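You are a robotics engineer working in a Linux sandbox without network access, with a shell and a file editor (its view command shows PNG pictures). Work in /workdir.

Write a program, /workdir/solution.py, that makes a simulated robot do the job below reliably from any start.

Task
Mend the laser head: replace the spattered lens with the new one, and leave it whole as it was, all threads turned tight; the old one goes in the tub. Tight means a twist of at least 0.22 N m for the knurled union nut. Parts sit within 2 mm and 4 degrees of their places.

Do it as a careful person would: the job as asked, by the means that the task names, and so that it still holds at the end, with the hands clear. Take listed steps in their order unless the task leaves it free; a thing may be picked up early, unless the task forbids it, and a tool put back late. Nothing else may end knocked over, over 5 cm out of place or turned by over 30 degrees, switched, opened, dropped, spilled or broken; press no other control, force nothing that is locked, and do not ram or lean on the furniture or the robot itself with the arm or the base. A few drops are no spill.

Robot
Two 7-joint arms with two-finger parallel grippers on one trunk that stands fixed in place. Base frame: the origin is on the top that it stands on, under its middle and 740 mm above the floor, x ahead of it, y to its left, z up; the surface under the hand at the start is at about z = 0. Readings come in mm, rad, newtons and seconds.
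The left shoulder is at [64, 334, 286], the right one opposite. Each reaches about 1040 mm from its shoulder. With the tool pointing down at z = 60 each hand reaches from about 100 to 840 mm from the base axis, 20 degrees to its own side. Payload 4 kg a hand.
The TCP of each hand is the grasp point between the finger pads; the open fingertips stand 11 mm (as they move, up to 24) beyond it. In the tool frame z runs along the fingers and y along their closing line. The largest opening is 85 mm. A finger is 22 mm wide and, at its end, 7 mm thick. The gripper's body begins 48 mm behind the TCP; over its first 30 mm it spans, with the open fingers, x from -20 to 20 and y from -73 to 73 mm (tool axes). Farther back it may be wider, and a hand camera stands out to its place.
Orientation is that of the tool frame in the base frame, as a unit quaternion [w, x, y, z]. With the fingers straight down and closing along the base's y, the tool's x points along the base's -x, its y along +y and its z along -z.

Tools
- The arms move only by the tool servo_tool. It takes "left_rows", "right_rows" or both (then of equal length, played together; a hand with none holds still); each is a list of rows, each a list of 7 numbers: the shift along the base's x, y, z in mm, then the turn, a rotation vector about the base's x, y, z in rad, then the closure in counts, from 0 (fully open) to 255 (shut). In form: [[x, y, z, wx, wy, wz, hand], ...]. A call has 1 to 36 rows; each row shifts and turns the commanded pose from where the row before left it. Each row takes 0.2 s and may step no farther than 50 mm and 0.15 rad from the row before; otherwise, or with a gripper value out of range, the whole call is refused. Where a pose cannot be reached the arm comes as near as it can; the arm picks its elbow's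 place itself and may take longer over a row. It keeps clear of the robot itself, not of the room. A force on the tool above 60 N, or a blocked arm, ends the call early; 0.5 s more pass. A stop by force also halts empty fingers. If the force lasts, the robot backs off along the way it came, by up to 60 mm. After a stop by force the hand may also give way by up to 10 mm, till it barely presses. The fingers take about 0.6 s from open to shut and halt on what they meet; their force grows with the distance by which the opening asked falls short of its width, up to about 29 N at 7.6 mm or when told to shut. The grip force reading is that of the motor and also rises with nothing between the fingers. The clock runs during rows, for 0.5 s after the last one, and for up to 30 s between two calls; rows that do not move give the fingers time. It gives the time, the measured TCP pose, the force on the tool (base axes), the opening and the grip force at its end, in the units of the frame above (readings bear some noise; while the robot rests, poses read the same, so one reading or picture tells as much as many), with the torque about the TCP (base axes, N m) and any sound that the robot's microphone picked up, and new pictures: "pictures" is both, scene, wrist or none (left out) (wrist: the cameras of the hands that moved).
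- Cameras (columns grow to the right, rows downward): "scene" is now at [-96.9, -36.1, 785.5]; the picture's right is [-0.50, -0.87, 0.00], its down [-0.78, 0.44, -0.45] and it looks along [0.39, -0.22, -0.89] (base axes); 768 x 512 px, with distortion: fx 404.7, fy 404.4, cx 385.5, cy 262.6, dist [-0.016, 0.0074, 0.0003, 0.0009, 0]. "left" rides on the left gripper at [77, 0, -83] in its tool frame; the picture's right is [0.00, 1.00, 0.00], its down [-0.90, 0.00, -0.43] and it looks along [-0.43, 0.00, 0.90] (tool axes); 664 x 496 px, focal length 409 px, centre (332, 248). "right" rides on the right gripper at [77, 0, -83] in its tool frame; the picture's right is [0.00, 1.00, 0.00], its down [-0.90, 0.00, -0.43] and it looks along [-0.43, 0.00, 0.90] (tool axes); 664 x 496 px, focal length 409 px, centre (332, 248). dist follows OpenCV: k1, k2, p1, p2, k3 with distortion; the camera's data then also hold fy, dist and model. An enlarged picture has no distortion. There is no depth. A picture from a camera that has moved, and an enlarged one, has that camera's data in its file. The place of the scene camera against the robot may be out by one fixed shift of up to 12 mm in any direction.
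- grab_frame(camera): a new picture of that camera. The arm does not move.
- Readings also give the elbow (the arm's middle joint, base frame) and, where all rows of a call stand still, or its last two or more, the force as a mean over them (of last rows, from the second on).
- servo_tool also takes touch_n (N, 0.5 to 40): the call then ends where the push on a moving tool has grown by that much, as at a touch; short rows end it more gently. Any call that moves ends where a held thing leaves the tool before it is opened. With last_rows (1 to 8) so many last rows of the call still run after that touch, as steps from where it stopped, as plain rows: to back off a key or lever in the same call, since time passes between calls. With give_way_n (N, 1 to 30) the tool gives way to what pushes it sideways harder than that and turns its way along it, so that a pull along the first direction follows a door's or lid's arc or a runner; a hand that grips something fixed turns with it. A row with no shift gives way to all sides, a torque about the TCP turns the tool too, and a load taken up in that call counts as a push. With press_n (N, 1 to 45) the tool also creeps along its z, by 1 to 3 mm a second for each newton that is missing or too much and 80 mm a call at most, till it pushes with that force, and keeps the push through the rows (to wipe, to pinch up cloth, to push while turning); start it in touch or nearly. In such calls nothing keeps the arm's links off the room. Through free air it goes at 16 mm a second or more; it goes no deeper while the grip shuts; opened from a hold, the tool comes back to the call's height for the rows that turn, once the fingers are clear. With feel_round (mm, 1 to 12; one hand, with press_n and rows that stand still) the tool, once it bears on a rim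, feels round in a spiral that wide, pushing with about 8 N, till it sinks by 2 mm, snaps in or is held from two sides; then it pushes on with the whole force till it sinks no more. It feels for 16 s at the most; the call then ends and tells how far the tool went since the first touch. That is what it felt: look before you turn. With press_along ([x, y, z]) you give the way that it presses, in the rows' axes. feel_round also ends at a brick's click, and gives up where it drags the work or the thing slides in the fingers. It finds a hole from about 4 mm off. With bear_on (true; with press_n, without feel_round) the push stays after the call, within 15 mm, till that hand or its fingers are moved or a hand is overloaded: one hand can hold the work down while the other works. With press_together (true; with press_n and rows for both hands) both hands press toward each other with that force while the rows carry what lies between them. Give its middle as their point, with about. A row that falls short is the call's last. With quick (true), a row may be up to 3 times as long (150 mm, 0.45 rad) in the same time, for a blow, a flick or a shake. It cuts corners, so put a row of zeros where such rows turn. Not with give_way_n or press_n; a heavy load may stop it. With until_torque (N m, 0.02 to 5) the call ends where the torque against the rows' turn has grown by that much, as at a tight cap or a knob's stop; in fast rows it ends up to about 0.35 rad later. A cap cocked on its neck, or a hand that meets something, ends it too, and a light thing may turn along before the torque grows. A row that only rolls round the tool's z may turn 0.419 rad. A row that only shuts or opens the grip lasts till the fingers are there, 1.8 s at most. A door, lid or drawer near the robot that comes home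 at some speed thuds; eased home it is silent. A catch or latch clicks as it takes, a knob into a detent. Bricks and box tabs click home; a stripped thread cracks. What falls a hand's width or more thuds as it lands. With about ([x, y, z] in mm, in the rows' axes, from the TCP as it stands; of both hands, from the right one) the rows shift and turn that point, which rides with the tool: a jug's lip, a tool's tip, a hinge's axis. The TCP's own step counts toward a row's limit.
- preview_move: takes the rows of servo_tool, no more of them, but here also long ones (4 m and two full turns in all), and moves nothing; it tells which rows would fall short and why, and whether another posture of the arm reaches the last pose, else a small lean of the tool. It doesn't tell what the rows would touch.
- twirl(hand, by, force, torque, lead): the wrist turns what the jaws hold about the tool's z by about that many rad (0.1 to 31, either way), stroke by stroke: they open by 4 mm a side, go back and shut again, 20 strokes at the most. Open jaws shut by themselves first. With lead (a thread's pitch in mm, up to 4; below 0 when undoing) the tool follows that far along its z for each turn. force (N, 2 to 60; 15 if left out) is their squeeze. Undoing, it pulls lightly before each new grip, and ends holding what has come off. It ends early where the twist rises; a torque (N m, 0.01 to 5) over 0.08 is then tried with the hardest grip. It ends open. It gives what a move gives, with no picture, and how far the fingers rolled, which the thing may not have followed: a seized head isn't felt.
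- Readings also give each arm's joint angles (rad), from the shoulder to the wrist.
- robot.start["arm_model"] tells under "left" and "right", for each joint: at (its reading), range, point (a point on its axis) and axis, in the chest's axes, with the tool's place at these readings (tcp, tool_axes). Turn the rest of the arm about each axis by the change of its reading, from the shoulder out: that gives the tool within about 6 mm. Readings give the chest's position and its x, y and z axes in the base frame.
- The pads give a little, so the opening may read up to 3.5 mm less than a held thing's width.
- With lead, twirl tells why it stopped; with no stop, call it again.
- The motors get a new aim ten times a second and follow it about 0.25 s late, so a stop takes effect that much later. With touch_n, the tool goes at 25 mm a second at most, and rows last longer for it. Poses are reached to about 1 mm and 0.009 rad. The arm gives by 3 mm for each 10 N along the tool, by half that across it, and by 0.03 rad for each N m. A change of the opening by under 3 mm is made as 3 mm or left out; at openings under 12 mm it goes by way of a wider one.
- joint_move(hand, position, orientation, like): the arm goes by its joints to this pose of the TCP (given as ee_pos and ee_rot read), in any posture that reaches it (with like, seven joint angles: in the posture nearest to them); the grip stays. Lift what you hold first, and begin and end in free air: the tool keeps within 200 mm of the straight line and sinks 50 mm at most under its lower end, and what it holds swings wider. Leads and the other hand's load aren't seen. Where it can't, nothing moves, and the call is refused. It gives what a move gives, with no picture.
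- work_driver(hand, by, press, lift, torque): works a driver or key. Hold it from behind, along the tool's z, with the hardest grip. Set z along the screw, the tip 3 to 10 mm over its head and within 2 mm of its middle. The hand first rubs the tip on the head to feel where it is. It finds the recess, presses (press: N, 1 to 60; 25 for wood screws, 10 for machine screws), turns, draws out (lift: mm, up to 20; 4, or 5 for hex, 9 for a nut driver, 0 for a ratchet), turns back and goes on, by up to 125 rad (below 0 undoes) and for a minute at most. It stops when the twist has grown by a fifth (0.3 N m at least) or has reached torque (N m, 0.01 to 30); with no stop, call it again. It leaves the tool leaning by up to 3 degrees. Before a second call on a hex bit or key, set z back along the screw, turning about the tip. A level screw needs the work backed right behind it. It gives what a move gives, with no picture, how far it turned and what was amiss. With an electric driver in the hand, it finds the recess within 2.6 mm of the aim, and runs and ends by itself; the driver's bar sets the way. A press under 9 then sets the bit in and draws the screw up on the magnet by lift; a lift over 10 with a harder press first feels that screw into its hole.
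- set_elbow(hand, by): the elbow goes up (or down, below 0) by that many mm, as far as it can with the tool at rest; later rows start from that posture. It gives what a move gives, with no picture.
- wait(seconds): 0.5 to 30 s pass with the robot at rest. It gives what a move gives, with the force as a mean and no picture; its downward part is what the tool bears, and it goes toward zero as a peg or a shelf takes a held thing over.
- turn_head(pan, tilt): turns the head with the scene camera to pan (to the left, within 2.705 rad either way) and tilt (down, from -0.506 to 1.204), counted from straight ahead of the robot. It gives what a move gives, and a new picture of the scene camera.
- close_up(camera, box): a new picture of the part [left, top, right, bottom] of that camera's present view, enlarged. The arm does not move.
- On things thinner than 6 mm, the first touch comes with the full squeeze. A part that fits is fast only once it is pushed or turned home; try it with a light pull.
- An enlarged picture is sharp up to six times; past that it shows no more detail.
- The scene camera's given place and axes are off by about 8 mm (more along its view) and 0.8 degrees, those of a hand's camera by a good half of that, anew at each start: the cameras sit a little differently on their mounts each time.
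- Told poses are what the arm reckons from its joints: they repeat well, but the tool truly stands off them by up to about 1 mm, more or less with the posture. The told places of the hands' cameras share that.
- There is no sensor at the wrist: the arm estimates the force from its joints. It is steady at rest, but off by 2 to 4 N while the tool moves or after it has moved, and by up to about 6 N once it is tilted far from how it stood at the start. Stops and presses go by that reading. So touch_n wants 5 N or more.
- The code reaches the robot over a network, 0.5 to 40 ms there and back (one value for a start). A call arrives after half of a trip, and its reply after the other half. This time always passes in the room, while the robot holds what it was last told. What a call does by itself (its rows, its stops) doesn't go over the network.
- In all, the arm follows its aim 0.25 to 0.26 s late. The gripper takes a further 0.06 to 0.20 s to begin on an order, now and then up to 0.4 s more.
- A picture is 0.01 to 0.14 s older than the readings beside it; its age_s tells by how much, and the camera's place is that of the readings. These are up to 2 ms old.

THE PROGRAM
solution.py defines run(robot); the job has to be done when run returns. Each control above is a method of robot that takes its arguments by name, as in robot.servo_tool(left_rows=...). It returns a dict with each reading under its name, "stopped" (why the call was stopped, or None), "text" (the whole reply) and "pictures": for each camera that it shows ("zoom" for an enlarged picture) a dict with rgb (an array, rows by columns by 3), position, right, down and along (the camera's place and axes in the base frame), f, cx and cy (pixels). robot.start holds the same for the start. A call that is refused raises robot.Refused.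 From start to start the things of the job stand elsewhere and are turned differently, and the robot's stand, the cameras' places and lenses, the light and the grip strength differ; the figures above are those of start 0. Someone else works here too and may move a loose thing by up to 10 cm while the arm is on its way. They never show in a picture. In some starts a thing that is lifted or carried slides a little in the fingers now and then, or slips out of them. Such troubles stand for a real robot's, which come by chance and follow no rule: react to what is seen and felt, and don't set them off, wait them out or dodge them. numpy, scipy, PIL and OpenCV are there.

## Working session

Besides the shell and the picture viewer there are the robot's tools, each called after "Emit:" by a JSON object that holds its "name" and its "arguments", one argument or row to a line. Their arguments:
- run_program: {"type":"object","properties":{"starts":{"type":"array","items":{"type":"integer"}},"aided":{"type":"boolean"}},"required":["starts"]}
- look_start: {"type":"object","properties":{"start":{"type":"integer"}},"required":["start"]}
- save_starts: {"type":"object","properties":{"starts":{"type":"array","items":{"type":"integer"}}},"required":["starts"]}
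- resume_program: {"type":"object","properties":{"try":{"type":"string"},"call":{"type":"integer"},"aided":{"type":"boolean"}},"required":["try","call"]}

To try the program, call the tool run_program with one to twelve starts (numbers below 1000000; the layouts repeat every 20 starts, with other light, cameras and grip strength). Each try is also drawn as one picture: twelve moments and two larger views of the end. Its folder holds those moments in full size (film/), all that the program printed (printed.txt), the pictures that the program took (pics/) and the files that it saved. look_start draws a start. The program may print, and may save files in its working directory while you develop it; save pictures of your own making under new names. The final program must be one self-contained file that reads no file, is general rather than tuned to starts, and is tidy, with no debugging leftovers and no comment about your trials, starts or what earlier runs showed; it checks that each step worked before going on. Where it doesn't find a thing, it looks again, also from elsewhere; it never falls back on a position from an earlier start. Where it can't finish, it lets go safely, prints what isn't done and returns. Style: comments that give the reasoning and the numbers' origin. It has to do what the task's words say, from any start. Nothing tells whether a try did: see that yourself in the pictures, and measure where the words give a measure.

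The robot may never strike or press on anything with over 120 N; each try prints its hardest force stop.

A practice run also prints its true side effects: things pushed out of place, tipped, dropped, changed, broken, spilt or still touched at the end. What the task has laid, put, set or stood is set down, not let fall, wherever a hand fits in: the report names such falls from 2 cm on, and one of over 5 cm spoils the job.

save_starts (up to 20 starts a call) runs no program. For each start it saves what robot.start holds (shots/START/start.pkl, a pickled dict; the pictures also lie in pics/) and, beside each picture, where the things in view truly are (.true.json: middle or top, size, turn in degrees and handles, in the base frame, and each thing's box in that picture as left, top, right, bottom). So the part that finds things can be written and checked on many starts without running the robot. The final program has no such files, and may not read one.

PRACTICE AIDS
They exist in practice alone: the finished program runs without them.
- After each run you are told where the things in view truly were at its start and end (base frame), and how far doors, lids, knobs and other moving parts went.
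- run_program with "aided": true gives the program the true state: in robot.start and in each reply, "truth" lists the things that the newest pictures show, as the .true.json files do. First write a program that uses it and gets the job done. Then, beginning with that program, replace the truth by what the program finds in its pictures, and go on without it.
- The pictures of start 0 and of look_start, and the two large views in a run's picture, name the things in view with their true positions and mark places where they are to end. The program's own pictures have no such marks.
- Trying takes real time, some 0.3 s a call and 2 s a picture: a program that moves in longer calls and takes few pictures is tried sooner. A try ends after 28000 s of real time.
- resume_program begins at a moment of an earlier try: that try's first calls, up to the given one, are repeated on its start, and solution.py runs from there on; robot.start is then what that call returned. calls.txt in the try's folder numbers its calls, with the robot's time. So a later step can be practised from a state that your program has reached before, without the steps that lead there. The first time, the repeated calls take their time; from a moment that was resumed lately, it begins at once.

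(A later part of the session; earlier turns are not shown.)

```bash
cd /workdir && sed -n 1,430p src/f_job.py
```

```text
# ---------------------------------------------------------------- the job

SURE = 0.5          # a part that is there gets 0.7 or more from Part.judge, and other things under 0.3
HIGH = 300.0        # the fingers clear the leaflet and all else with the TCP at this height
LOOSE = 95.0        # loose parts may have been moved unseen, so the hand crosses above the tallest, of 84 mm
STEEPEST = -0.42    # the tool leans 65 degrees at most; beyond that the wrist comes near the bench
STROKES = 6         # of the wrist from end to end, for the nut's four turns
PITCH = 1.5         # of its thread
STROKE_RISE = PITCH * WINDING / np.pi
NUT_FREE = 102.0    # height of the nut's underside when it rests on the neck, off the thread
ROUND_NUT = 66.0    # the opening in which the fingers pass round the nut, 6 mm clear of it
TIGHT = 0.36        # N m: the 0.22 asked for, and the 0.14 by which one reading of the twist may be off

Plan = namedtuple("Plan", "place axes stops")


class Job:
    def __init__(self, robot):
        self.robot = robot
        # The left arm does the work where it can: the tub stands under the right one's shoulder.
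        self.arms = [Arm(robot, "left"), Arm(robot, "right")]
        self.old, self.new = Lens("spattered lens", clean=False), Lens("new lens", clean=True)
        self.nozzle, self.nut = Nozzle("nozzle"), Nut("union nut")
        self.parts = [self.old, self.new, self.nozzle, self.nut]
        self.wanted = [self.new, self.nozzle, self.nut]
        self.stack = [self.old, self.nozzle, self.nut]    # what is on the head, from below
        self.tight = True
        self.laid = False            # whether the old lens was last set down, and did not fall
        self.doubted = [self.new]    # parts that have to be looked for
        self.hints = []              # poses at which a wide look has suggested one of them
        self.shunned = []            # poses of the tool that have come to nothing
        self.drags = 0
        self.bench = None

    # ------------------------------------------------------------ getting to know the bench

    def scene_views(self):
        """The scene camera's view as it stands, then straight ahead and to either side."""
        for pan in (None, 0.0, -0.7, 0.7):
            reply = self.robot.grab_frame(camera="scene") if pan is None else self.robot.turn_head(pan=pan, tilt=1.1)
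            picture = reply["pictures"]["scene"]
            yield View(picture, np.array(picture["position"]), camera_axes(picture), bench_colour(picture))

    def head_shape(self):
        outlines = [raised(part.outline, part.seat) for part in self.stack]
        return Shape(*outlines[1:]) if self.nut in self.stack else Shape(NECK_OUTLINE, *outlines)

    def heads_in(self, view):
        """Where a copper cone stands over a dark nut with bench all round, unlike those drawn on the leaflet."""
        shape, found = self.head_shape(), []
        for pixel in spots(view, "copper", 10, 175):
            foot = at(view.on_level(pixel, 175), 0)
            green = view.sample(view.like("bench"), view.project(foot + 100 * RING)).mean()
            found.append((green * coverage(view, shape, Pose(foot, UP)), foot))
        return [foot for score, foot in sorted(found, key=lambda f: -f[0]) if score > 0.2 and 90 < foot[0] < 600]

    def find_head(self):
        """Find the head in the scene camera's picture, then with the hand's. Gives the wide views from above it."""
        arm = self.arm
        for each in self.arms:
            self.rest(each)
        for scene in self.scene_views():
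            for foot in self.heads_in(scene)[:2]:
                try:
                    arm.go(at(foot, HIGH), arm.wound(foot, -WINDING))
                    for head in self.heads_in(arm.look())[:1]:
                        return self.calibrate(head)
                except Setback as why:
                    print(f"Looking on, as {why}.")
                self.rest(arm)
        raise Trouble("the laser head was not found")

    def calibrate(self, head):
        """Look at the head from all round, and find the mount of the camera that makes these views agree.

        Gives the wide views, which also show the bench.
        """
        arm, shape = self.arm, self.head_shape()
        windings = np.linspace(-WINDING, WINDING, 4)
        arm.go(at(head, HIGH), arm.wound(head, -WINDING))
        shots = []
        for height, winding in [(HIGH, w) for w in windings] + [(220.0, w) for w in windings[::-1]]:
            arm.go(at(head, height))
            arm.wind(winding)
            view = arm.look() if height == HIGH else arm.look_at(at(head, shape.height - 45), 60)
            shots.append((view, arm.place, arm.axes))

        def apply(x):
            """x: the mount's shift and turn, the head's place, and the arm's own small error in each view."""
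            camera = arm.camera[0] + x[:3], arm.camera[1] @ turn(x[3:6])
            for k, (view, place, axes) in enumerate(shots):
                view.eye, view.axes = place + axes @ camera[0] + at(x[8 + 2 * k:], 0), axes @ camera[1]
            return camera, Pose(at(head[:2] + x[6:8], 0), UP)

        def errors(x, edges, spread):
            pose = apply(x)[1]
            off = np.concatenate([misfit(view, pose, e) for (view, _, _), e in zip(shots, edges)]) / spread
            return np.r_[0.45 * np.sign(off) * np.sqrt(np.log1p(off ** 2)), x / expected]

        # The task gives about 4 mm and 8 mrad for the mount, and up to 1 mm for the arm.
        expected = np.r_[[4.0] * 3, [0.008] * 3, 30, 30, [0.3] * (2 * len(shots))]
        x = np.zeros(len(expected))
        for reach in (14, 10, 6, 4, 2.5, 1.5, 1, 0.8):
            pose = apply(x)[1]
            edges = [find_edges(view, shape, pose, reach) for view, _, _ in shots]
            x = least_squares(errors, x, x_scale=expected, args=(edges, reach / 5), max_nfev=5).x
        camera, pose = apply(x)
        agree = np.mean([(abs(misfit(view, pose, e)) < 0.5).sum() / max(e.tried, 1)
                         for (view, _, _), e in zip(shots, edges)])
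        dbg("calib", arm.side, x[:3], x[3:6] * 1000, pose.foot, abs(x[8:]).max(), agree)  #D
        if agree < 0.4:
            raise Setback("the views of the head do not agree")
        arm.camera, arm.head = camera, pose.foot
        return [view for view, _, _ in shots[:4]]

    def prepare(self):
        """Map the bench, and calibrate both hands' cameras while the whole head is there to do it on."""
        left, right = self.arms
        views = self.find_head()
        self.bench, right.head = Bench(views, left.head), left.head
        self.bench.tub = next(filter(None, (find_tub(view, left.head) for view in views)), None)
        for part in self.stack:
            self.note(part, Pose(at(left.head, part.seat), UP))
        best = best_sighting(found for view in views for found in self.sightings(view, self.new))
        if best.sure > SURE:
            self.note(self.new, best.pose)
        dbg_truth("first", self.new, best)  #D
        try:
            self.use(right)
            self.calibrate(left.head)
        except Setback as why:
            print(f"The right camera stays as it was given, as {why}.")

    # ------------------------------------------------------------ keeping track of the parts

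    def note(self, part, pose):
        """Record where a part was seen, whether that is on the head, and whether it sits right there."""
        part.pose, offset = pose, norm((pose.foot - self.arm.head)[:2])
        highest = NUT_FREE if part is self.nut and not self.tight else part.seat
        part.seated = offset < 4 and pose.tilt < 0.05 and part.seat - 3 < pose.foot[2] < highest + 2
        on_head = norm((part.middle - self.arm.head)[:2]) < 45 and part.middle[2] > 85
        if on_head and part not in self.stack:
            self.stack.append(part)
        elif not on_head and part in self.stack:
            self.stack.remove(part)
        self.doubted = [p for p in self.doubted if p is not part]

    def in_tub(self):
        old, tub = self.old, self.bench.tub
        return bool(tub) and old is not self.arm.load and old.middle[2] < TUB_RIM and in_box(
            old.middle[:2], *tub, TUB_HALF - 8)

    def screens(self, part):
        """What may hide a part from the camera: the head's neck and the other parts."""
        arm = self.arm
        others = [(p.shape, arm.grip.carried_by(arm.place, arm.axes) if p is arm.load else p.pose)
                  for p in self.parts if p is not part and p.pose]
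        return others + [(Shape(NECK_OUTLINE), Pose(arm.head, UP))]

    def sightings(self, view, part):
        """Where this picture shows the part, nearly whole, on the bench or on the head; the likeliest first."""
        def on_bench(pixel):
            place = view.on_level(pixel, part.patch[1])
            return norm(place[:2]) < 850 and self.bench.fixed[cells(place)] < 60

        def on_head(pixel):
            return norm((view.on_level(pixel, part.seat + part.patch[0]) - self.arm.head)[:2]) < 45

        twins = [p.pose for p in self.parts if p is not part and p.colour == part.colour and p not in self.doubted]
        found = [each for level, possible in ((0.0, on_bench), (part.seat, on_head))
                 for each in part.sightings(view, level, possible, self.screens(part))
                 if view.shows(view.project(part.shape.points(each.pose))).mean() > 0.75
                 and not any(part.alike(each.pose, twin, 12) for twin in twins)]
        return sorted(found, key=lambda each: -each.sure - 0.05 * each.pose.axis[2])

    def close_view(self, part):
        return self.arm.look_at(part.middle, max(part.shape.radius + 20, part.shape.height * 0.7))

    def see(self, part):
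        """Measure the part where it should be; if it is not just there, it has to be looked for."""
        best = part.judge(self.close_view(part), part.pose, 6.0, self.screens(part))
        dbg_truth("see", part, best)  #D
        # A fit that is weak, as of the nut in deep shadow, counts only if it bears out what was known.
        if best.sure < 0.3 or not part.alike(best.pose, part.pose, *((10, 0.3) if best.sure > SURE else (3, 0.1))):
            self.doubted.append(part)
            raise Setback(f"the {part.name} is not where it should be")
        self.note(part, best.pose)

    def look_about(self):
        """A wide look before the hand goes down, as someone may have moved a thing into its way."""
        view, moved = self.arm.look(), []
        for part in self.parts:
            if part.pose and part not in self.stack and part is not self.arm.load:
                if coverage(view, part.shape, part.pose, self.screens(part)) < 0.4:
                    best = best_sighting(self.sightings(view, part))
                    if best.sure > 0.6 and 10 < norm(best.pose.foot - part.pose.foot) < 130 and not any(
                            part.alike(best.pose, other, 10) for other in self.hints):
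                        dbg_truth("about", part, best)  #D
                        part.pose = best.pose
                        self.hints.append(best.pose)
                        self.doubted.append(part)
                        moved.append(part.name)
        tub = find_tub(view, self.bench.head)
        if tub and (not self.bench.tub or norm(tub[0] - self.bench.tub[0]) > 25):
            self.bench.tub = tub
            moved.append("tub")
        if moved:
            raise Setback(f"the {' and the '.join(moved)} seemed to have been moved")

    def stand_round(self, place, heights):
        """Bring a camera to each side of this place in turn, at these heights, with whichever arm gets there."""
        for height, winding in product(heights, (0.8, -0.8, -WINDING + 0.1, WINDING - 0.1)):
            for arm in [self.arm] if self.arm.load else self.arms:
                above = at(place, height)
                if arm.reaches(above, FINGERS_DOWN):
                    self.use(arm)
                    if not arm.load:
                        arm.open_to(85)
                    best = self.best_of([(0.0, above, arm.wound(above, winding))], self.room(), arm.gap, 0.0)
                    if best:
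                        self.travel(best)
                        yield arm
                        break

    def likely_places(self, last, colour, radius):
        """Where to look for a thing: where it was, round the head, where the scene camera hints, and farther out."""
        def places():
            yield from (last, self.bench.head)
            self.rest(self.arm)
            for scene in list(self.scene_views()):
                for pixel in spots(scene, colour, radius, 10)[:3]:
                    yield scene.on_level(pixel, 10)
            for x, y in ((-60, 170), (-60, -170), (120, 280), (120, -280), (40, 420), (40, -420)):
                yield self.bench.head + [x, y, 0]

        tried = []
        for place in places():
            if all(norm((place - other)[:2]) > 50 for other in tried) and self.bench.fixed[cells(place)] < 150:
                tried.append(place)
                yield place

    def inspect(self, part):
        """How a part lies shows only from near by, and one view can mislead: two from different sides must agree."""
        views, guesses, best, screens = [], [part.pose], best_sighting([]), self.screens(part)
        for _ in self.stand_round(part.middle, (max(part.middle[2] + part.depth + 20, LOOSE + 35), HIGH)):
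            views.append(self.close_view(part))
            guesses += [found.pose for found in self.sightings(views[-1], part)[:2]]
            for guess in guesses if len(views) > 1 else []:
                (a, eye_a), (b, eye_b) = sorted(((part.judge(view, guess, 5.0, screens), view.eye) for view in views),
                                                key=lambda each: each[0].sure)[-2:]
                if part.alike(a.pose, b.pose, 8, 0.15):
                    middles = [found.pose.point(part.shape.height / 2) for found in (a, b)]
                    foot = b.pose.foot + crossing([eye_a, eye_b], middles) - middles[1]
                    best = best_sighting([best, Sighting(a.sure, Pose(foot, b.pose.axis))])
            if best.sure > 0.65 or len(views) == 4 or (len(views) == 3 and best.sure < 0.3):
                break
        dbg_truth("inspect", part, best)  #D
        return best

    def search(self, part):
        last, inspected = part.middle if part.pose else self.bench.head, []
        for place in self.likely_places(last, part.colour, part.patch[1]):
            for arm in self.stand_round(place, [HIGH]):
                rough = best_sighting(found for found in self.sightings(arm.look(), part)
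                                      if sum(part.alike(found.pose, other, 25) for other in inspected) < 2)
                dbg_truth("rough", part, rough)  #D
                if rough.sure > 0.35:
                    part.pose = rough.pose
                    inspected.append(rough.pose)
                    best = self.inspect(part)
                    if best.sure > SURE:
                        return self.note(part, best.pose)
        raise Trouble(f"the {part.name} was not found")

    def locate_tub(self):
        last = at(self.bench.tub[0], 0) if self.bench.tub else self.bench.head
        for place in self.likely_places(last, "red", 50):
            for arm in self.stand_round(place, (170.0, HIGH)):
                tub = find_tub(arm.look(), place)
                dbg("tub", tub)  #D
                if tub:
                    self.bench.tub = tub
                    return
        raise Trouble("the tub was not found")

    # ------------------------------------------------------------ getting about

    def room(self, without=None):
        return Room(self.bench.heights([p for p in self.parts if p.pose and p not in (without, self.arm.load)]))

    def route(self, arm, goal, room):
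        """Stops up, across and down to the goal's poses, as low as keeps 20 mm from everything; or None."""
        arm.raise_elbow()
        points = hand_points(arm.gap)
        if arm.load:
            points = np.vstack([points, arm.load.shape.points(arm.grip)])
        (start, start_axes), (end, end_axes) = arm.aim, goal[0]
        lowest = LOOSE - min((points @ axes.T)[:, 2].min() for axes in (start_axes, end_axes))
        heights = [0.0] * (norm(end - start) < 30) + [*np.arange(lowest, HIGH, 25), HIGH]
        over_head = [(at(self.bench.head, HIGH), arm.wound(self.bench.head, 0.0))]
        ways = [(z, [], z) for z in heights] + [(a, over_head, b) for a in (lowest, HIGH) for b in (lowest, HIGH)]
        tries = []
        for first, detour, last in ways:
            stops = [(at(start, max(start[2], first)), start_axes), *detour, (at(end, max(end[2], last)), end_axes)]
            crossing = arm.path(stops, 15.0)[len(arm.path(stops[:1], 15.0)) - 1:]
            if tries.count(bool(detour)) < 2 and all(arm.reaches(*stop) for stop in stops[1:]) and (
                    first == last == HIGH or all(room.clearance(p + points @ a.T) >= 20 for p, a in crossing)):
                if arm.can_follow(stops + goal):
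                    return stops + goal[:1]
                tries.append(bool(detour))
        return None

    def travel(self, plan):
        arm, stops, step = self.arm, plan.stops, 30.0 if self.arm.load else 45.0
        if plan.place[2] < LOOSE < stops[-2][0][2]:
            arm.follow(arm.path(stops[:-1], step))
            self.look_about()
            stops = stops[-1:]
        arm.follow(arm.path(stops, step))

    def go_to(self, place, axes):
        stops = self.route(self.arm, [(place, axes)], self.room())
        if not stops:
            raise Setback(f"the {self.arm.side} arm finds no way there")
        self.travel(Plan(place, axes, stops))

    def rest(self, arm):
        """Up, and out to its own side, where it is clear of the other arm and of the scene camera's view."""
        place = np.array([280.0, arm.sign * 660.0, 430.0])
        goal = [(place, arm.wound(place, 0.0))]
        if norm(arm.aim[0] - place) > 10:
            stops = self.bench and self.route(arm, goal, self.room())
            arm.follow(arm.path(stops or [(at(arm.aim[0], max(arm.aim[0][2], HIGH)), arm.aim[1])] + goal))

    def use(self, arm):
        if arm is not self.arm:
            self.rest(self.arm)
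            self.arm = arm

    def ranked(self, arm, choices, room, gap, back):
        """Those of these (cost, place, axes) that are in reach and clear up to back mm behind, the best first."""
        points, found = hand_points(gap), []
        for cost, place, axes in choices:
            winding, behind = abs(arm.winding(place, axes)), place - back * axes[:, 2]
            way_in = place, behind, at(behind, max(behind[2], LOOSE + 25))
            if axes[2, 2] < STEEPEST and winding <= WINDING and all(arm.reaches(stop, axes) for stop in way_in):
                clear = min(room.clearance(place - b * axes[:, 2] + points @ axes.T) for b in (0, back / 2, back))
                failed = sum(norm(place - p) < 15 and norm(turn_of(axes @ a.T)) < 0.5 for p, a in self.shunned)
                if clear:
                    found.append((cost + winding + 40 / clear + 25 * failed, place, axes))
        return sorted(found, key=lambda choice: choice[0])

    def best_of(self, choices, room, gap, back):
        """The best choice that the working arm truly gets to, with the way to back mm behind it."""
        ranked, whole_room, refused = self.ranked(self.arm, choices, room, gap, back), self.room(), []
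        for _, place, axes in ranked:
            if len(refused) < 8 and all(norm(place - p) > 30 or norm(turn_of(axes @ a.T)) > 0.3 for p, a in refused):
                stops = self.route(self.arm, [(place - back * axes[:, 2], axes), (place, axes)], whole_room)
                if stops:
                    dbg("best", self.arm.side, _, place, self.arm.winding(place, axes), axes[:, 2], len(ranked))  #D
                    return Plan(place, axes, stops)
                refused.append((place, axes))
        return None

    def reach_for(self, choices, room, gap, back):
        """Bring whichever hand gets there to back mm behind the best of these choices, and give that one; or None."""
        for arm in self.arms:
            if self.ranked(arm, choices, room, gap, back):
                self.use(arm)
                arm.open_to(gap)
                best = self.best_of(choices, room, gap, back)
                if best:
                    self.travel(best)
                    return best
        return None

    # ------------------------------------------------------------ picking up

    def grasps(self, part, pose, leans):
        """Grips with the fingers closing across the part's axis, and leant from it by these angles."""
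        for heading in np.arctan2(pose.axis[1], pose.axis[0]) + AROUND:
            for lean in {*leans, *(-np.array(leans))}:
                axes = pose.axes @ tool_axes(heading) @ turn([0, lean, 0])
                yield 15 * angle_between(axes[:, 2], -UP), part.grasp(pose, axes), axes

    def approach(self, part, gap):
        """Bring a hand to just behind a grip on the part, and give that grip.

        Best is a square grip. A leant one can still stand the part up; any other can lay it down anew,
        on its side and turned so that the next grip is such a one.
        """
        room, side = self.room(part), np.pi / 2 + part.sag
        kinds = [[0.0], [*np.arange(part.lean, 0.1, -0.2)], [side - 0.3, side, side + 0.3, np.pi - part.lean]]
        for leans in [sum(kinds, [np.pi])] if part is self.old else kinds:    # any way up will do in the tub
            plan = self.reach_for(list(self.grasps(part, part.pose, leans)), room, gap, part.depth)
            if plan:
                return plan
        self.doubted.append(part)
        if part not in self.stack:
            self.drag(part)
        raise Setback(f"no grip had room at the {part.name}")

    def drag(self, part):
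        """Draw a part that lies too near something toward the open: a flat lens by its wall, the rest by their tops."""
        self.drags += 1
        if self.drags > 6:
            raise Trouble(f"the {part.name} lies where the fingers cannot get at it")
        room, points = self.room(part), part.shape.points(part.pose, 3.0)
        blocked = room.heights > max(points[:, 2].min(), 0) + 3
        free = distance_to(blocked) - distance_to(~blocked)
        way = max(np.vstack([length * RING for length in (25, 40, 55)]),
                  key=lambda way: sum(free[cells(points + t * way)].min() for t in (0.3, 0.6, 1.0)))
        by_wall = isinstance(part, Lens) and abs(part.pose.axis[2]) > 0.8
        gap, choices = 18.0 if by_wall else 14.0, []
        for share, heading, lean in product([0.5] if by_wall else (0.3, 0.5, 0.7), AROUND, (0.0, -0.4, 0.4)):
            axes, spot = tool_axes(heading) @ turn([0, lean, 0]), part.pose.point(share * part.shape.height)
            if by_wall:    # one finger in the middle of the ring, short of the glass, and one 3.5 mm outside it
                tips = spot + 12.5 * axes[:, 1] + 4.5 * UP
            elif abs(np.dot(axes[:, 1], part.pose.axis)) < 0.3:    # the two tips straddle it, so that it cannot roll
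                tips = at(spot, points[np.linalg.norm((points - spot)[:, :2], axis=1) < gap, 2].max())
            else:
                continue
            choices.append((10 * abs(lean) + 10 * abs(share - 0.5), tips - fingertip(gap) * axes[:, 2], axes))
        if self.reach_for(choices, room, gap, 15.0):
            arm = self.arm
            touched = arm.advance(15.0 if by_wall else 25.0, step=2.0, touch_n=6)
            dbg("drag", part.name, way, arm.place, arm.force, touched)  #D
            if by_wall:
                arm.open_to(0)
```

```bash
cd /workdir && sed -n 430,850p src/f_job.py
```

```text
                arm.open_to(0)
                arm.go(arm.aim[0] + way + 2 * UP, step=4.0, touch_n=10)
                dbg("dragged", arm.place, arm.force, arm.gap)  #D
                arm.open_to(gap)
            elif touched:
                arm.go(arm.aim[0] + way, step=4.0, press_n=6)
                dbg("dragged", arm.place, arm.force)  #D
            arm.go(arm.aim[0] + 30 * UP)

    def pick(self, part):
        gap = max(part.width + 12, 2 * part.shape.radius + 8)
        expected = part.pose
        plan = self.approach(part, gap)
        self.shunned.append(plan[:2])    # until it has worked
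        self.see(part)
        if norm(part.pose.foot - expected.foot) > 6 or angle_between(part.pose.axis, expected.axis) > 0.12:
            raise Setback(f"the {part.name} lies otherwise than it seemed")
        arm, axes = self.arm, plan.axes
        if max(part.pose.tilt, expected.tilt) > 0.05:
            axes = turn(swing(expected.axis, part.pose.axis)) @ axes
        self.reach_in(part, part.grasp(part.pose, axes), axes)
        self.take(part)
        self.shunned.pop()
        arm.go(arm.aim[0] + 20 * UP, step=6.0)

    def reach_in(self, part, place, axes):
        """Line up with a grip and go in along the fingers, gently."""
        arm = self.arm
        arm.go(place - np.dot(place - arm.aim[0], axes[:, 2]) * axes[:, 2], axes)
        if arm.go(place, step=5.0, touch_n=7) and norm(arm.place - place) > 3:
            raise Setback(f"the fingers met something on their way to the {part.name}")

    def take(self, part):
        arm = self.arm
        arm.open_to(0)
        if abs(arm.gap - part.width) > 3.5:
            self.doubted.append(part)
            raise Setback(f"the fingers did not close on the {part.name}")
        arm.load, arm.grip = part, part.pose.seen_from(arm.place, arm.axes)
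        self.laid &= part is not self.old
        if part in self.stack:
            self.stack.remove(part)

    def check_grip(self):
        """Measure how the load sits in the fingers, for it may slide or swing there at any time."""
        arm, part = self.arm, self.arm.load
        guess = arm.grip.carried_by(arm.place, arm.axes)
        view = arm.look_at(guess.point(part.shape.height / 2), max(part.shape.radius + 14, part.shape.height * 0.75))
        best = part.judge(view, guess, 6.0, self.screens(part))
        if best.sure < 0.6:
            pads = arm.place + (fingertip(arm.gap) - 5) * arm.axes[:, 2]
            swung = [guess.seen_from(pads, np.eye(3)).carried_by(pads + 5 * arm.axes[:, 2], turn(a * arm.axes[:, 1]))
                     for a in (-0.6, -0.3, 0.0, 0.3, 0.6)]
            best = best_sighting([best] + [part.judge(view, pose, 10.0, self.screens(part)) for pose in swung])
        dbg_truth("grip", part, best)  #D
        if best.sure > 0.35:
            arm.grip = best.pose.seen_from(arm.place, arm.axes)
        dbg("   in hand", arm.grip.foot, np.degrees(arm.grip.axis[:2]))  #D

    # ------------------------------------------------------------ putting down

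    def holding_at(self, pose, axes):
        """The tool's place, and its axes near these, that bring the load to this pose."""
        grip = self.arm.grip
        axes = turn(swing(axes @ grip.axis, pose.axis)) @ axes
        return pose.foot - axes @ grip.foot, axes

    def lower(self, pose, looks):
        """Bring the load down to this pose, looking at it at these heights. Tells how high it met something."""
        arm = self.arm
        for height in looks:
            if arm.go(*self.holding_at(pose.lifted(height), arm.aim[1]), step=5.0, touch_n=7):
                break
            self.check_grip()
        else:
            arm.go(*self.holding_at(pose.lifted(height), arm.aim[1]))
            arm.go(arm.aim[0] - (height + 6) * UP, step=2.0, touch_n=6)
        return arm.grip.carried_by(arm.place, arm.axes).foot[2] - pose.foot[2]

    def release(self):
        arm, part = self.arm, self.arm.load
        arm.load = None
        self.laid |= part is self.old
        self.note(part, arm.grip.carried_by(arm.place, arm.axes))
        self.doubted.append(part)    # until it has been seen there
        arm.open_to(part.width + 12)
        arm.advance(-part.depth, step=15.0)
        self.see(part)

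    def ways_to_rest(self, spot, room):
        """(cost, place, axes) for the load at this spot: upright if the grip allows, else ready to be stood up."""
        arm, part = self.arm, self.arm.load
        for heading in AROUND[::2]:
            axes = tool_axes(heading)
            toward = axes @ arm.grip.axis
            lying = part.shape.resting(spot, part.lying(np.arctan2(toward[1], toward[0])))
            yield (0.0, *self.holding_at(part.shape.resting(spot, UP), axes))
            if part is self.old:
                # It may lie any way in the tub, and a leant hand reaches farther.
                for cost, axis in ((0.0, -UP), (10.0, lying.axis), (15.0, unit(UP + 0.4 * unit(arm.shoulder - spot)))):
                    yield (cost, *self.holding_at(part.shape.resting(spot, axis), axes))
            elif abs(toward[2]) < 0.9:
                then = self.ranked(arm, self.grasps(part, lying, [part.lean]), room, part.width + 12, part.depth)
                yield (40 + (then[0][0] if then else 60), *self.holding_at(lying, axes))

    def set_down(self, spots_wanted):
        """Rest the load on the best of these (cost, place) that the hand can reach."""
        arm, part = self.arm, self.arm.load
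        self.check_grip()
        room = self.room()
        choices = [(cost + extra, place, axes) for cost, spot in spots_wanted
                   for extra, place, axes in self.ways_to_rest(spot, room)]
        best = self.best_of(choices, room, part.width + 12, 45.0)
        if not best:
            raise Setback(f"there is no way to set the {part.name} down")
        pose = arm.grip.carried_by(best.place, best.axes)
        self.travel(best)
        short = self.lower(pose, [12.0])
        dbg("set down", part.name, pose.foot, pose.axis, short)  #D
        if short > 8 or (pose.tilt > 1 and part is not self.old):    # a part laid on its side twice is laid otherwise
            self.shunned.append(best[:2])
        if short > 8:
            raise Setback(f"the {part.name} met something on its way down")
        self.release()

    def park(self):
        """On a bare place near the head, with room round it for the hand and for a neighbour that gets moved."""
        bare, free = distance_to(~self.bench.bare), distance_to(self.room().heights > 0)
        from_head = np.linalg.norm(GRID - self.bench.head[:2], axis=-1)
        from_shoulder = np.linalg.norm(GRID - self.arms[0].shoulder[:2], axis=-1)
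        cost = 0.03 * from_head - 0.15 * np.minimum(free, 90) - 0.1 * np.minimum(bare, 60)
        cost[(bare < 32) | (free < 45) | (GRID[..., 0] < 110) | (FROM_ARM < 250) | (from_shoulder > 680)] = np.inf
        found = []
        while len(found) < 6 and np.isfinite(cost.min()):
            best = np.unravel_index(cost.argmin(), cost.shape)
            found.append((cost[best], at(GRID[best], 0)))
            cost[np.linalg.norm(GRID - GRID[best], axis=-1) < 60] = np.inf
        self.set_down(found)

    def put_in_tub(self):
        self.locate_tub()
        self.set_down([(0.0, at(self.bench.tub[0], TUB_FLOOR))])

    def look_at_head(self):
        """Tells whether the head bears what it should, and finds its axis afresh with the arm as it stands now."""
        arm, shape = self.arm, self.head_shape()
        view = arm.look_at(at(arm.head, (shape.height + 99) / 2), 35 + (shape.height - 99) / 3)
        pose, agree = fit(view, shape, Pose(arm.head, UP), STANDING, 2.5)
        dbg("head", pose.foot, agree)  #D
        if agree > SURE:
            arm.head = pose.foot
        return agree > SURE

    def put_on_head(self):
        arm, part = self.arm, self.arm.load
        self.check_grip()
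        if angle_between(arm.grip.axis, -UP) > 0.12:
            return self.park()    # to take it again, squarely
        pose = Pose(at(arm.head, NUT_FREE if part is self.nut else part.seat), UP)
        # It starts clear over what is on the head, with a last look just before it has to fit in.
        looks = [100.0, 72.0] if part is self.nut else [25.0, 10.0]
        axes = arm.wound(pose.foot, WINDING - 0.4 if part is self.nut else 0.0)
        self.go_to(*self.holding_at(pose.lifted(looks[0]), axes))
        for _ in range(4):
            short = self.lower(pose, looks)
            dbg("on head", part.name, short, arm.force)  #D
            if short < 2:
                break
            arm.go(arm.aim[0] + 8 * UP)
            looks = [short + 8]
        self.release()
        if part.seated and part is not self.nut:
            self.look_at_head()

    # ------------------------------------------------------------ the union nut

    def close_on_nut(self):
        self.arm.open_to(self.nut.width - 10)    # the full squeeze comes at 7.6 mm short
        dbg("close", self.arm.place, self.arm.gap, self.arm.force, self.arm.torque)  #D
        if abs(self.arm.gap - self.nut.width) > 4.5:
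            self.doubted.append(self.nut)
            raise Setback("the fingers did not close on the union nut")

    def reach_round_nut(self, by):
        """Get the open fingers deep round the nut, with room to swivel them so far about it.

        A hard twist needs the whole of the pads on the nut, so the hand leans to pass beside the nozzle's tip.
        """
        self.use(self.arms[0])
        arm, nut, room = self.arm, self.nut, self.room(self.nut)
        arm.open_to(ROUND_NUT)
        choices = [(cost, *grip) for cost, *grip in self.grasps(nut, Pose(at(arm.head, nut.pose.foot[2]), UP), [0.6])
                   if self.ranked(arm, [(cost, *swivelled(*grip, arm.head, by))], room, ROUND_NUT, nut.depth)]
        best = self.best_of(choices, room, ROUND_NUT, nut.depth)
        if not best:
            raise Setback("the hand does not get round the union nut")
        self.travel(best)
        self.reach_in(nut, best.place, best.axes)

    def leave_nut(self):
        self.arm.open_to(ROUND_NUT)
        self.arm.advance(-self.nut.depth, step=15.0)

    def loosen(self):
        """The twist rises over the last 0.3 rad of the thread, so this frees it with plenty to spare."""
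        self.reach_round_nut(0.8)
        self.close_on_nut()
        self.tight = self.nut.seated = False
        self.arm.swivel(0.8)
        self.leave_nut()

    def tighten(self):
        """Turn on in small steps until the nut has twice held against the twist.

        The torque reading drifts by 0.3 N m as the joints move, so the twist is taken as its drop on letting go.
        """
        self.reach_round_nut(-1.0)
        arm, twists = self.arm, []
        while len(twists) < 14 and not self.tight:
            self.close_on_nut()
            arm.swivel(-0.07)
            holding = arm.twist
            arm.open_to(self.nut.width + 6)
            twists.append(holding - arm.twist)
            self.tight = sum(twist > TIGHT for twist in twists) >= 2
        dbg("twists", np.array(twists), arm.force)  #D
        self.leave_nut()

    def feel_tip(self, winding):
        """Only a square grip gives long strokes. Touch the nozzle's tip with the palm, to grip as deep as it allows."""
        self.use(self.arms[0])
        arm = self.arm
        arm.open_to(ROUND_NUT)
        self.go_to(at(arm.head, 225), arm.wound(arm.head, winding))
        arm.go(at(arm.head, 152), step=5.0, touch_n=7)
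        arm.go(at(arm.head, 140), step=1.5, touch_n=6)
        dbg("tip", arm.place, arm.force)  #D
        if arm.place[2] > 148:    # the tip is 192 mm up and the palm 48 mm behind the TCP
            self.doubted.append(self.nut)
            raise Setback("the hand met something over the head")
        return arm.place[2] + 0.5

    def regrip(self, winding, height):
        """Let go of the nut, wind the wrist, and take it again."""
        arm = self.arm
        arm.open_to(ROUND_NUT)
        arm.go(at(arm.head, height + 1))
        arm.wind(winding)
        arm.go(at(arm.head, height))
        self.close_on_nut()

    def nut_is_free(self):
        """Pull 4 mm: on its thread the nut holds the hand back with some 10 N, and off it, it comes along."""
        arm = self.arm
        start = arm.place[2]
        arm.advance(-4.0, step=2.0)
        dbg("pull", arm.place[2] - start, arm.force, arm.gap)  #D
        free = arm.place[2] - start > 2.8 and arm.force[2] > -4
        arm.advance(4.0, step=2.0)
        return free

    def unscrew(self):
        first_pull = STROKES if self.tight else 0
        self.loosen()
        arm, lowest = self.arm, self.feel_tip(-WINDING)
        for count in range(2 * STROKES):
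            self.regrip(-WINDING, lowest)
            if count >= first_pull and self.nut_is_free():
                self.nut.pose = Pose(at(arm.head, NUT_FREE), UP)
                self.take(self.nut)
                arm.go(arm.aim[0] + 25 * UP, step=5.0)
                self.check_grip()
                arm.go(arm.aim[0] + 85 * UP, step=10.0)
                return
            arm.roll(2 * WINDING, rise=STROKE_RISE)
        raise Setback("the union nut does not come off")

    def screw_down(self):
        """Turn the nut down until the twist rises; the reading errs in motion, so that counts only near the seat."""
        lowest, arm = self.feel_tip(WINDING), self.arm
        to_go = 2 * np.pi * (self.nut.pose.foot[2] - self.nut.seat) / PITCH    # good to 5 rad
        for _ in range(2 * STROKES):
            self.regrip(WINDING, lowest + STROKE_RISE)
            stopped = arm.roll(-2 * WINDING, rise=-STROKE_RISE, until_torque=0.3)
            to_go -= WINDING - arm.winding(arm.place, arm.axes)
            dbg("stroke", stopped, to_go, arm.torque, arm.force)  #D
            if to_go < (5 if stopped else -5):
                break
        arm.open_to(ROUND_NUT)
        arm.go(at(arm.head, 220))

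    def screw_tight(self):
        for _ in range(4):
            self.screw_down()
            self.see(self.nut)
            self.tighten()
            self.see(self.nut)
            if self.tight:
                return    # if it was seen to be still high, it is cocked, and will be taken off again
        self.nut.seated = False
        raise Setback("the union nut does not get tight")

    # ------------------------------------------------------------ what to do next

    def in_order(self):
        """Whether all that is on the head belongs there and sits right."""
        return self.stack == self.wanted[:len(self.stack)] and all(part.seated for part in self.stack)

    def step(self):
        """Do the next thing that the state of the work calls for. Tells whether the job is done."""
        load, due = self.arm.load, self.wanted[len(self.stack):][:1]
        doubted = [part for part in self.doubted if part not in self.stack[:-1]]
        dbg("STEP load", load and load.name, [p.name + "?" * (not p.seated) for p in self.stack], [p.name for p in doubted])  #D
        if load is self.old:
            self.put_in_tub()
        elif load:
            (self.put_on_head if self.in_order() and load in due else self.park)()
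        elif doubted:
            self.search(doubted[0])
        elif not self.in_order():
            top = self.stack[-1]
            threaded = top is self.nut and norm((top.pose.foot - self.arm.head)[:2]) < 4 and top.pose.foot[2] < 108
            self.unscrew() if threaded else self.pick(top)
        elif not self.in_tub():
            self.pick(self.old)
        elif due:
            self.pick(*due)
        elif not self.tight:
            self.screw_tight()
        elif not self.laid:
            self.pick(self.old)    # it fell into the tub, and is to be set down there
        else:
            self.locate_tub()
            try:
                self.see(self.old)
            except Setback:
                self.search(self.old)
            return self.in_tub()
        return False

    def back_off(self):
        """After a setback: out of touch with whatever the hand has met."""
        arm = self.arm
        arm.raise_elbow()
        if arm.load:
            arm.go(arm.aim[0] + 15 * UP, step=5.0)
        elif arm.aim[0][2] < 200:
            arm.open_to(min(arm.gap + 12, 85))
            arm.advance(-40, step=10.0)

    def work(self):
        self.prepare()
        setbacks = 0
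        # With nothing amiss the job takes 15 steps, and a fall adds up to six.
        for _ in range(100):
            try:
                if self.step():
                    return
                continue
            except Slip as slip:
                over_head = norm((slip.part.middle - self.bench.head)[:2]) < 80    # then it may have struck it
                self.doubted += [slip.part] + self.stack[-1:] * over_head
                print(f"Looking for it, as {slip}.")
                dbg("SLIP", slip, slip.part.pose.foot)  #D
            except (Setback, self.robot.Refused) as why:
                print(f"Once more, as {why}.")
                dbg("SETBACK", why)  #D
            setbacks += 1
            if setbacks > 30:
                break
            try:
                self.back_off()
            except Slip as slip:
                self.doubted.append(slip.part)
            except Setback:
                pass
        raise Trouble("too much went wrong")

    def let_go(self):
        """Park what the hand still holds; failing that, lower it until it rests on something, and leave it there."""
        arm = self.arm
        with suppress(Setback, self.robot.Refused):
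            self.park()
        if arm.load:
            with suppress(Setback, self.robot.Refused):
                arm.go(at(arm.aim[0], 15.0), step=5.0, touch_n=6)
            arm.load = None
            arm.open_to(85)

    def wind_up(self):
        """Empty the hands and take them clear, and tell what is left undone."""
        try:
            if self.arm.load:
                self.let_go()
            self.rest(self.arm)
        except (Setback, self.robot.Refused) as why:
            print(f"While clearing up, {why}.")
        undone = [f"the {part.name} is not in its place on the head" for part in self.wanted
                  if part not in self.stack or not part.seated]
        undone += ["the union nut is not tight"] * (not self.tight)
        undone += ["the spattered lens is not set down in the tub"] * (not (self.laid and self.in_tub()))
        print("Not done: " + "; ".join(undone) + "." if undone else "The laser head is mended.")
        dbg("DONE", undone)  #D


def run(robot):
    robot = dbg_robot(robot)  #D
    job = Job(robot)
    dbg_job(job)  #D
    try:
        job.work()
    except Exception as why:    # whatever it is, the hands must not be left holding or touching anything
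        print(f"Stopping, as {why}.")
        dbg("TROUBLE", why, traceback.format_exc())  #D
    job.wind_up()
```

```bash
cd /workdir && cat /tmp/m6.py; echo ------; cat dev/vt.py; echo ------; cat dev/x9.py; echo -----; cat dev/x8.py; echo ----; cat dev/hook.sh; cat dev/dbg.py
```

```text
exec(open('/workdir/dev/vt.py').read())
L=load('031_start3'); P=parts(); p=P['new lens']
for i,e in enumerate(L):
    t=[t for t in e['truth'] if t['name']=='new lens']
    if e['tag']!='close_view' or not t or t[0]['tilt'] not in (0,180): continue
    v=viewof(e); c=np.array(t[0]['centre'],float)-[0,0,.5]
    if not v.shows(v.project(c[None]))[0]: continue
    r=[]
    for ax in (UP,-UP):
        for F in (FREE,LEVEL):
            pose,agree=fit(v,p.shape,Pose(c-7.5*ax,ax),F,2.5); r.append((round(float(agree),2),(pose.point(7.5)-c).round(1).tolist()))
    print(i,t[0]['tilt'],v.scale(c).round(1),r)
    for ax in (UP,-UP):
        s=p.judge(v,Pose(c-7.5*ax+1,ax),6.0); print('      ',ax[2],round(s.sure,2),s.pose.point(7.5)-c,round(np.degrees(s.pose.tilt)))
------
import pickle,sys,numpy as np,cv2
exec(open('/workdir/src/a_head.py').read()); exec(open('/workdir/src/b_vision.py').read())
np.set_printoptions(suppress=True,precision=2,linewidth=200)
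def benchcol(rgb):
    a=rgb[::4,::4].reshape(-1,3).astype(np.float32); m=(a[:,1]>a[:,0]*1.15)&(a[:,1]>a[:,2]*1.04)
    return np.median(a[m],0)
def draw(view,items,k=1):
    im=cv2.resize(np.clip(view.rgb,0,255).astype(np.uint8),None,fx=k,fy=k,interpolation=cv2.INTER_CUBIC)
    for shape,pose in items:
        pts,t=shape.lines(pose.axes.T@(view.eye-pose.foot),1.0); w=pose.foot+pts@pose.axes.T; px=view.project(w)
        far,_=meet(view,shape,pose,px); ok=far>np.linalg.norm(w-view.eye,axis=1)-1.5
        for u in px[ok]: cv2.circle(im,tuple(np.round((u+.5)*k-.5).astype(int)),0,(255,255,0),-1)
        e=find_edges(view,shape,pose,1.0)
        for u in e.targets: cv2.circle(im,tuple(np.round((u+.5)*k-.5).astype(int)),1,(255,0,255),-1)
    return im
def sheet(ims,c=3,out='/tmp/a.png',W=1600):
    from PIL import Image
    h,w=ims[0].shape[:2]; ims=[cv2.resize(i,(w,h)) if i.shape[:2]!=(h,w) else i for i in ims]
    while len(ims)%c: ims.append(0*ims[0])
    S=Image.fromarray(np.vstack([np.hstack(ims[i:i+c]) for i in range(0,len(ims),c)]))
    if S.width>W: S=S.resize((W,int(S.height*W/S.width)),Image.LANCZOS)
    S.save(out)
def dbg(*a): 
    if VERB: print(*[np.round(x,2) if isinstance(x,(float,np.floating,np.ndarray)) else x for x in a])
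VERB=False
def dbg_view(a,v,p): return v
exec(open('/workdir/src/c_find.py').read()); exec(open('/workdir/src/d_arm.py').read())
def dbg_truth(*a): pass
exec(open('/workdir/src/e_room.py').read()); exec(open('/workdir/src/f_job.py').read())
def load(run):
    L=[]
    with open(f'/workdir/runs/{run}/log.pkl','rb') as f:
        while True:
            try: L.append(pickle.load(f))
            except EOFError: return L
def viewof(e):
    pic=dict(e['pic']); pic['rgb']=cv2.imdecode(pic['rgb'],1)
    return View(pic,e['eye'],e['axes'],e['green'],[e['place']+h@e['R'].T for h in finger_hulls(e['gap'])])
class _R: pass
def parts():
    import types
    j=Job.__new__(Job); A=globals()['Arm']; globals()['Arm']=lambda *a:None
    Job.__init__(j,None); globals()['Arm']=A
    return {p.name:p for p in j.parts}
------
SCEN = None
def _run(robot):
    run_, call = SCEN
    job = restore(robot, run_, call)
    def until(step):
        job.step = step
        try: job.work()
        except Trouble as why: dbg('TROUBLE', why); return False
        return True
    def parked(part):
        def step():
            if job.arm.load: job.park()
            elif job.doubted: job.search(job.doubted[0])
            elif part.pose.tilt > 0.1 or part in job.stack: job.pick(part)
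            else: return True
        return step
    def truth(name):
        t = [t for t in job.robot.grab_frame(camera=job.arm.side)['truth'] if t['name'] == _N.get(name, name)]
        dbg('ROUND truth', name, *([np.array(t[0]['centre']), t[0]['tilt']] if t else []))
    new = job.new; keep = Lens.fit_to; Lens.fit_to = Part.fit_to
    new.pose = Pose(new.pose.point(15), -UP)
    until(parked(new)); truth('new lens')
    Lens.fit_to = keep; job.doubted.append(new); job.shunned.clear()
    until(parked(new)); truth('new lens')
    part = job.nozzle; job.pick(part); arm = job.arm; spot = at(arm.head, 0) + [-66, -30, 24]; job.check_grip()
    axes = tool_axes(1.57) @ turn([0, 1.1, 0]); place = spot - axes @ arm.grip.foot
    job.go_to(at(place, 200), axes); arm.go(place, step=10.0, touch_n=6); part.pose = arm.grip.carried_by(arm.place, arm.axes); arm.load = None
    arm.open_to(part.width + 7); job.robot.wait(seconds=1); arm.go(at(place, 200))
    job.doubted.append(part); job.search(part); truth('nozzle'); job.drag(part); truth('nozzle')
    job.doubted.append(part); job.search(part); job.pick(part)
    job.wind_up()
-----
SCEN = None
def _run(robot):
    run_, call, todo = SCEN
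    job = restore(robot, run_, call); P = {p.name: p for p in job.parts}
    def until(step):
        job.step = step
        try: job.work()
        except Trouble as why: dbg('TROUBLE', why); return False
        return True
    def in_hand(part):
        def step():
            if job.arm.load is part: return True
            if job.arm.load: job.park()
            elif job.doubted: job.search(job.doubted[0])
            else: job.pick(part)
        return step
    def parked(part):
        def step():
            if job.arm.load is job.old: job.put_in_tub()
            elif job.arm.load: job.park()
            elif job.doubted: job.search(job.doubted[0])
            elif part.pose.tilt > 0.1 and part is not job.old or part in job.stack: job.pick(part)
            else: return True
        return step
    for name, rel, head, lean in todo:
        part = P[name]; t0 = _S['t']
        if not until(in_hand(part)): break
        arm = job.arm; spot = at(arm.head, 0) + rel; job.check_grip()
        try:
            axes = tool_axes(head) @ turn([0, lean, 0]); place = spot - axes @ arm.grip.foot
            job.go_to(at(place, 200), axes); arm.go(place, step=10.0, touch_n=6); part.pose = arm.grip.carried_by(arm.place, arm.axes); arm.load = None
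            arm.open_to(part.width + 7); job.robot.wait(seconds=1); arm.go(at(place, 200))
        except Setback as why: dbg('hook', why)
        t = [t for t in job.robot.grab_frame(camera=arm.side)['truth'] if t['name'] == _N.get(name, name)]
        dbg('ROUND dropped', name, 'at', spot - arm.head, '->', *([np.array(t[0]['centre']) - arm.head, t[0]['tilt']] if t else []))
        job.doubted.append(part); t0 = _S['t']
        if not until(in_hand(part)) or not until(parked(part)): break
        dbg('ROUND ok', name, _S['t'] - t0)
    job.wind_up()
----
#!/bin/bash
cd /workdir; (cat src/[a-z]_*.py dev/dbg.py; sed "s|^SCEN = .*|SCEN = $2|" dev/$1.py) > solution.py
import pickle, time, traceback, builtins, sys
np.set_printoptions(suppress=True, precision=2, linewidth=250)
_out = open('out.txt', 'w'); _S = dict(t=0, truth=[], n=0, calls=0, job=None, T={})
def dbg(*a):
    builtins.print('%6.1f #%d' % (_S['t'], _S['calls']), *[round(float(x), 2) if isinstance(x, (float, np.floating)) else x for x in a], file=_out, flush=True)
_N = {'nozzle': 'welding nozzle', 'union nut': 'knurled union nut'}
def dbg_truth(tag, part, best):
    sure, pose = best
    if pose is None: return dbg(tag.upper(), part.name, 'none')
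    t = [t for t in _S['truth'] if t['name'] == _N.get(part.name, part.name)]
    c = pose.point(part.shape.height / 2)
    dbg(tag.upper(), part.name, 'c', c, 'tilt', np.degrees(pose.tilt), 'sure', sure, *(['ERR', (c - t[0]['centre']).round(1), 'true tilt', t[0]['tilt']] if t else []))
def dbg_view(arm, view, picture):
    j = _S['job']; f = sys._getframe(2).f_code.co_name
    pic = dict(picture); pic['rgb'] = cv2.imencode('.jpg', picture['rgb'], [cv2.IMWRITE_JPEG_QUALITY, 97, cv2.IMWRITE_JPEG_SAMPLING_FACTOR, cv2.IMWRITE_JPEG_SAMPLING_FACTOR_444])[1]
    e = dict(pic=pic, tag=f, eye=view.eye, axes=view.axes, green=arm.green, place=arm.place, R=arm.axes, gap=arm.gap, truth=_S['truth'], side=arm.side, load=arm.load and arm.load.name, grip=arm.grip and tuple(arm.grip), poses={p.name: p.pose and tuple(p.pose) for p in j.parts}, head=arm.head, t=_S['t'])
    with open('log.pkl', 'ab') as o: pickle.dump(e, o)
    dbg('pic', _S['n'], f); _S['n'] += 1
    return view
def dbg_job(job): _S['job'] = job
class _Proxy:
    def __init__(s, robot): s._r = robot; s.start = robot.start; s.Refused = robot.Refused
    def __getattr__(s, name):
        f = getattr(s._r, name)
        def call(**kw):
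            r = f(**kw); _S['calls'] += 1
            _S['t'] = r.get('time_s', _S['t'])
            if r.get('truth') is not None:
                _S['truth'] = r['truth']
                for t in r['truth']:
                    c = np.array(t.get('centre', t.get('top'))); o = _S['T'].get(t['name']); j = _S['job']
                    held = j and j.arm.load and _N.get(j.arm.load.name, j.arm.load.name) == t['name']
                    if o is not None and not held and o[1] is False and norm(c - o[0]) > 7: dbg('MOVED', t['name'], o[0], c, t.get('tilt'), 'hand', j.arm.place)
                    _S['T'][t['name']] = (c, bool(held))
            if name == 'servo_tool':
                sd = 'left' if 'left_rows' in kw else 'right'; _S['q'] = (sd, np.array(r[sd + '_joint angles']), np.array(r[sd + '_elbow']))
                if _S.get('verbose') or ('short' in r['text'] and not r['stopped']): dbg('   q', *_S['q'], r[sd + '_ee_pos'], len(kw[sd + '_rows']), [l[:200] for l in r['text'].split('\n') if 'short' in l])
            if r['stopped']: dbg('   stopped:', r['stopped'][:140])
            if name == 'preview_move' and 'every row' not in r['text']: dbg('   preview:', r['text'][:140])
            if name == 'servo_tool':
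                for l in r['text'].split('\n'):
                    if any(w in l for w in ('sound', 'thud', 'click', 'crack', 'heard')): dbg('   ', l[:150])
            return r
        return call
def dbg_robot(robot): return _Proxy(robot)
_run = run
def run(robot):
    try: _run(robot)
    except Exception:
        dbg('CRASH', traceback.format_exc()); raise
_step = Job.step
def step(self):
    st = dict(call=_S['calls'], arms=[dict(camera=a.camera, head=a.head, green=a.green, aim=a.aim, closure=a.closure, load=a.load and a.load.name, grip=a.grip and tuple(a.grip)) for a in self.arms],
              arm=self.arms.index(self.arm), parts={p.name: (p.pose and tuple(p.pose), p.seated) for p in self.parts}, stack=[p.name for p in self.stack], tight=self.tight, laid=self.laid,
              doubted=[p.name for p in self.doubted], bench=dict(head=self.bench.head, bare=np.packbits(self.bench.bare), tub=self.bench.tub))
    with open('state.pkl', 'ab') as o: pickle.dump(st, o)
    return _step(self)
Job.step = step
def restore(robot, run, call):
    with open('/workdir/runs/%s/state.pkl' % run, 'rb') as f:
        while True:
            st = pickle.load(f)
            if st['call'] == call: break
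    robot = dbg_robot(robot); s = dict(robot.start); s['pictures'] = {c: robot.grab_frame(camera=c)['pictures'][c] for c in ('left', 'right')}; robot.start = s
    job = Job(robot); dbg_job(job); P = {p.name: p for p in job.parts}
    for a, d in zip(job.arms, st['arms']):
        a.camera, a.head, a.green, a.aim, a.closure, a.load, a.grip = d['camera'], d['head'], d['green'], d['aim'], d['closure'], P.get(d['load']), d['grip'] and Pose(*d['grip'])
    job.arm = job.arms[st['arm']]
    for n, (pose, seated) in st['parts'].items(): P[n].pose, P[n].seated = pose and Pose(*pose), seated
    job.stack, job.doubted, job.tight, job.laid = [P[n] for n in st['stack']], [P[n] for n in st['doubted']], st['tight'], st['laid']
    b = job.bench = Bench.__new__(Bench); b.head, b.tub = st['bench']['head'], st['bench']['tub']
    bare = np.unpackbits(st['bench']['bare'])[:GRID[..., 0].size].reshape(GRID.shape[:2]) > 0
    global from_above
    keep = from_above; from_above = lambda *a: bare; tub = b.tub; b.__init__([0], b.head); b.tub = tub; from_above = keep
    job.prepare = lambda: None
    return job
```

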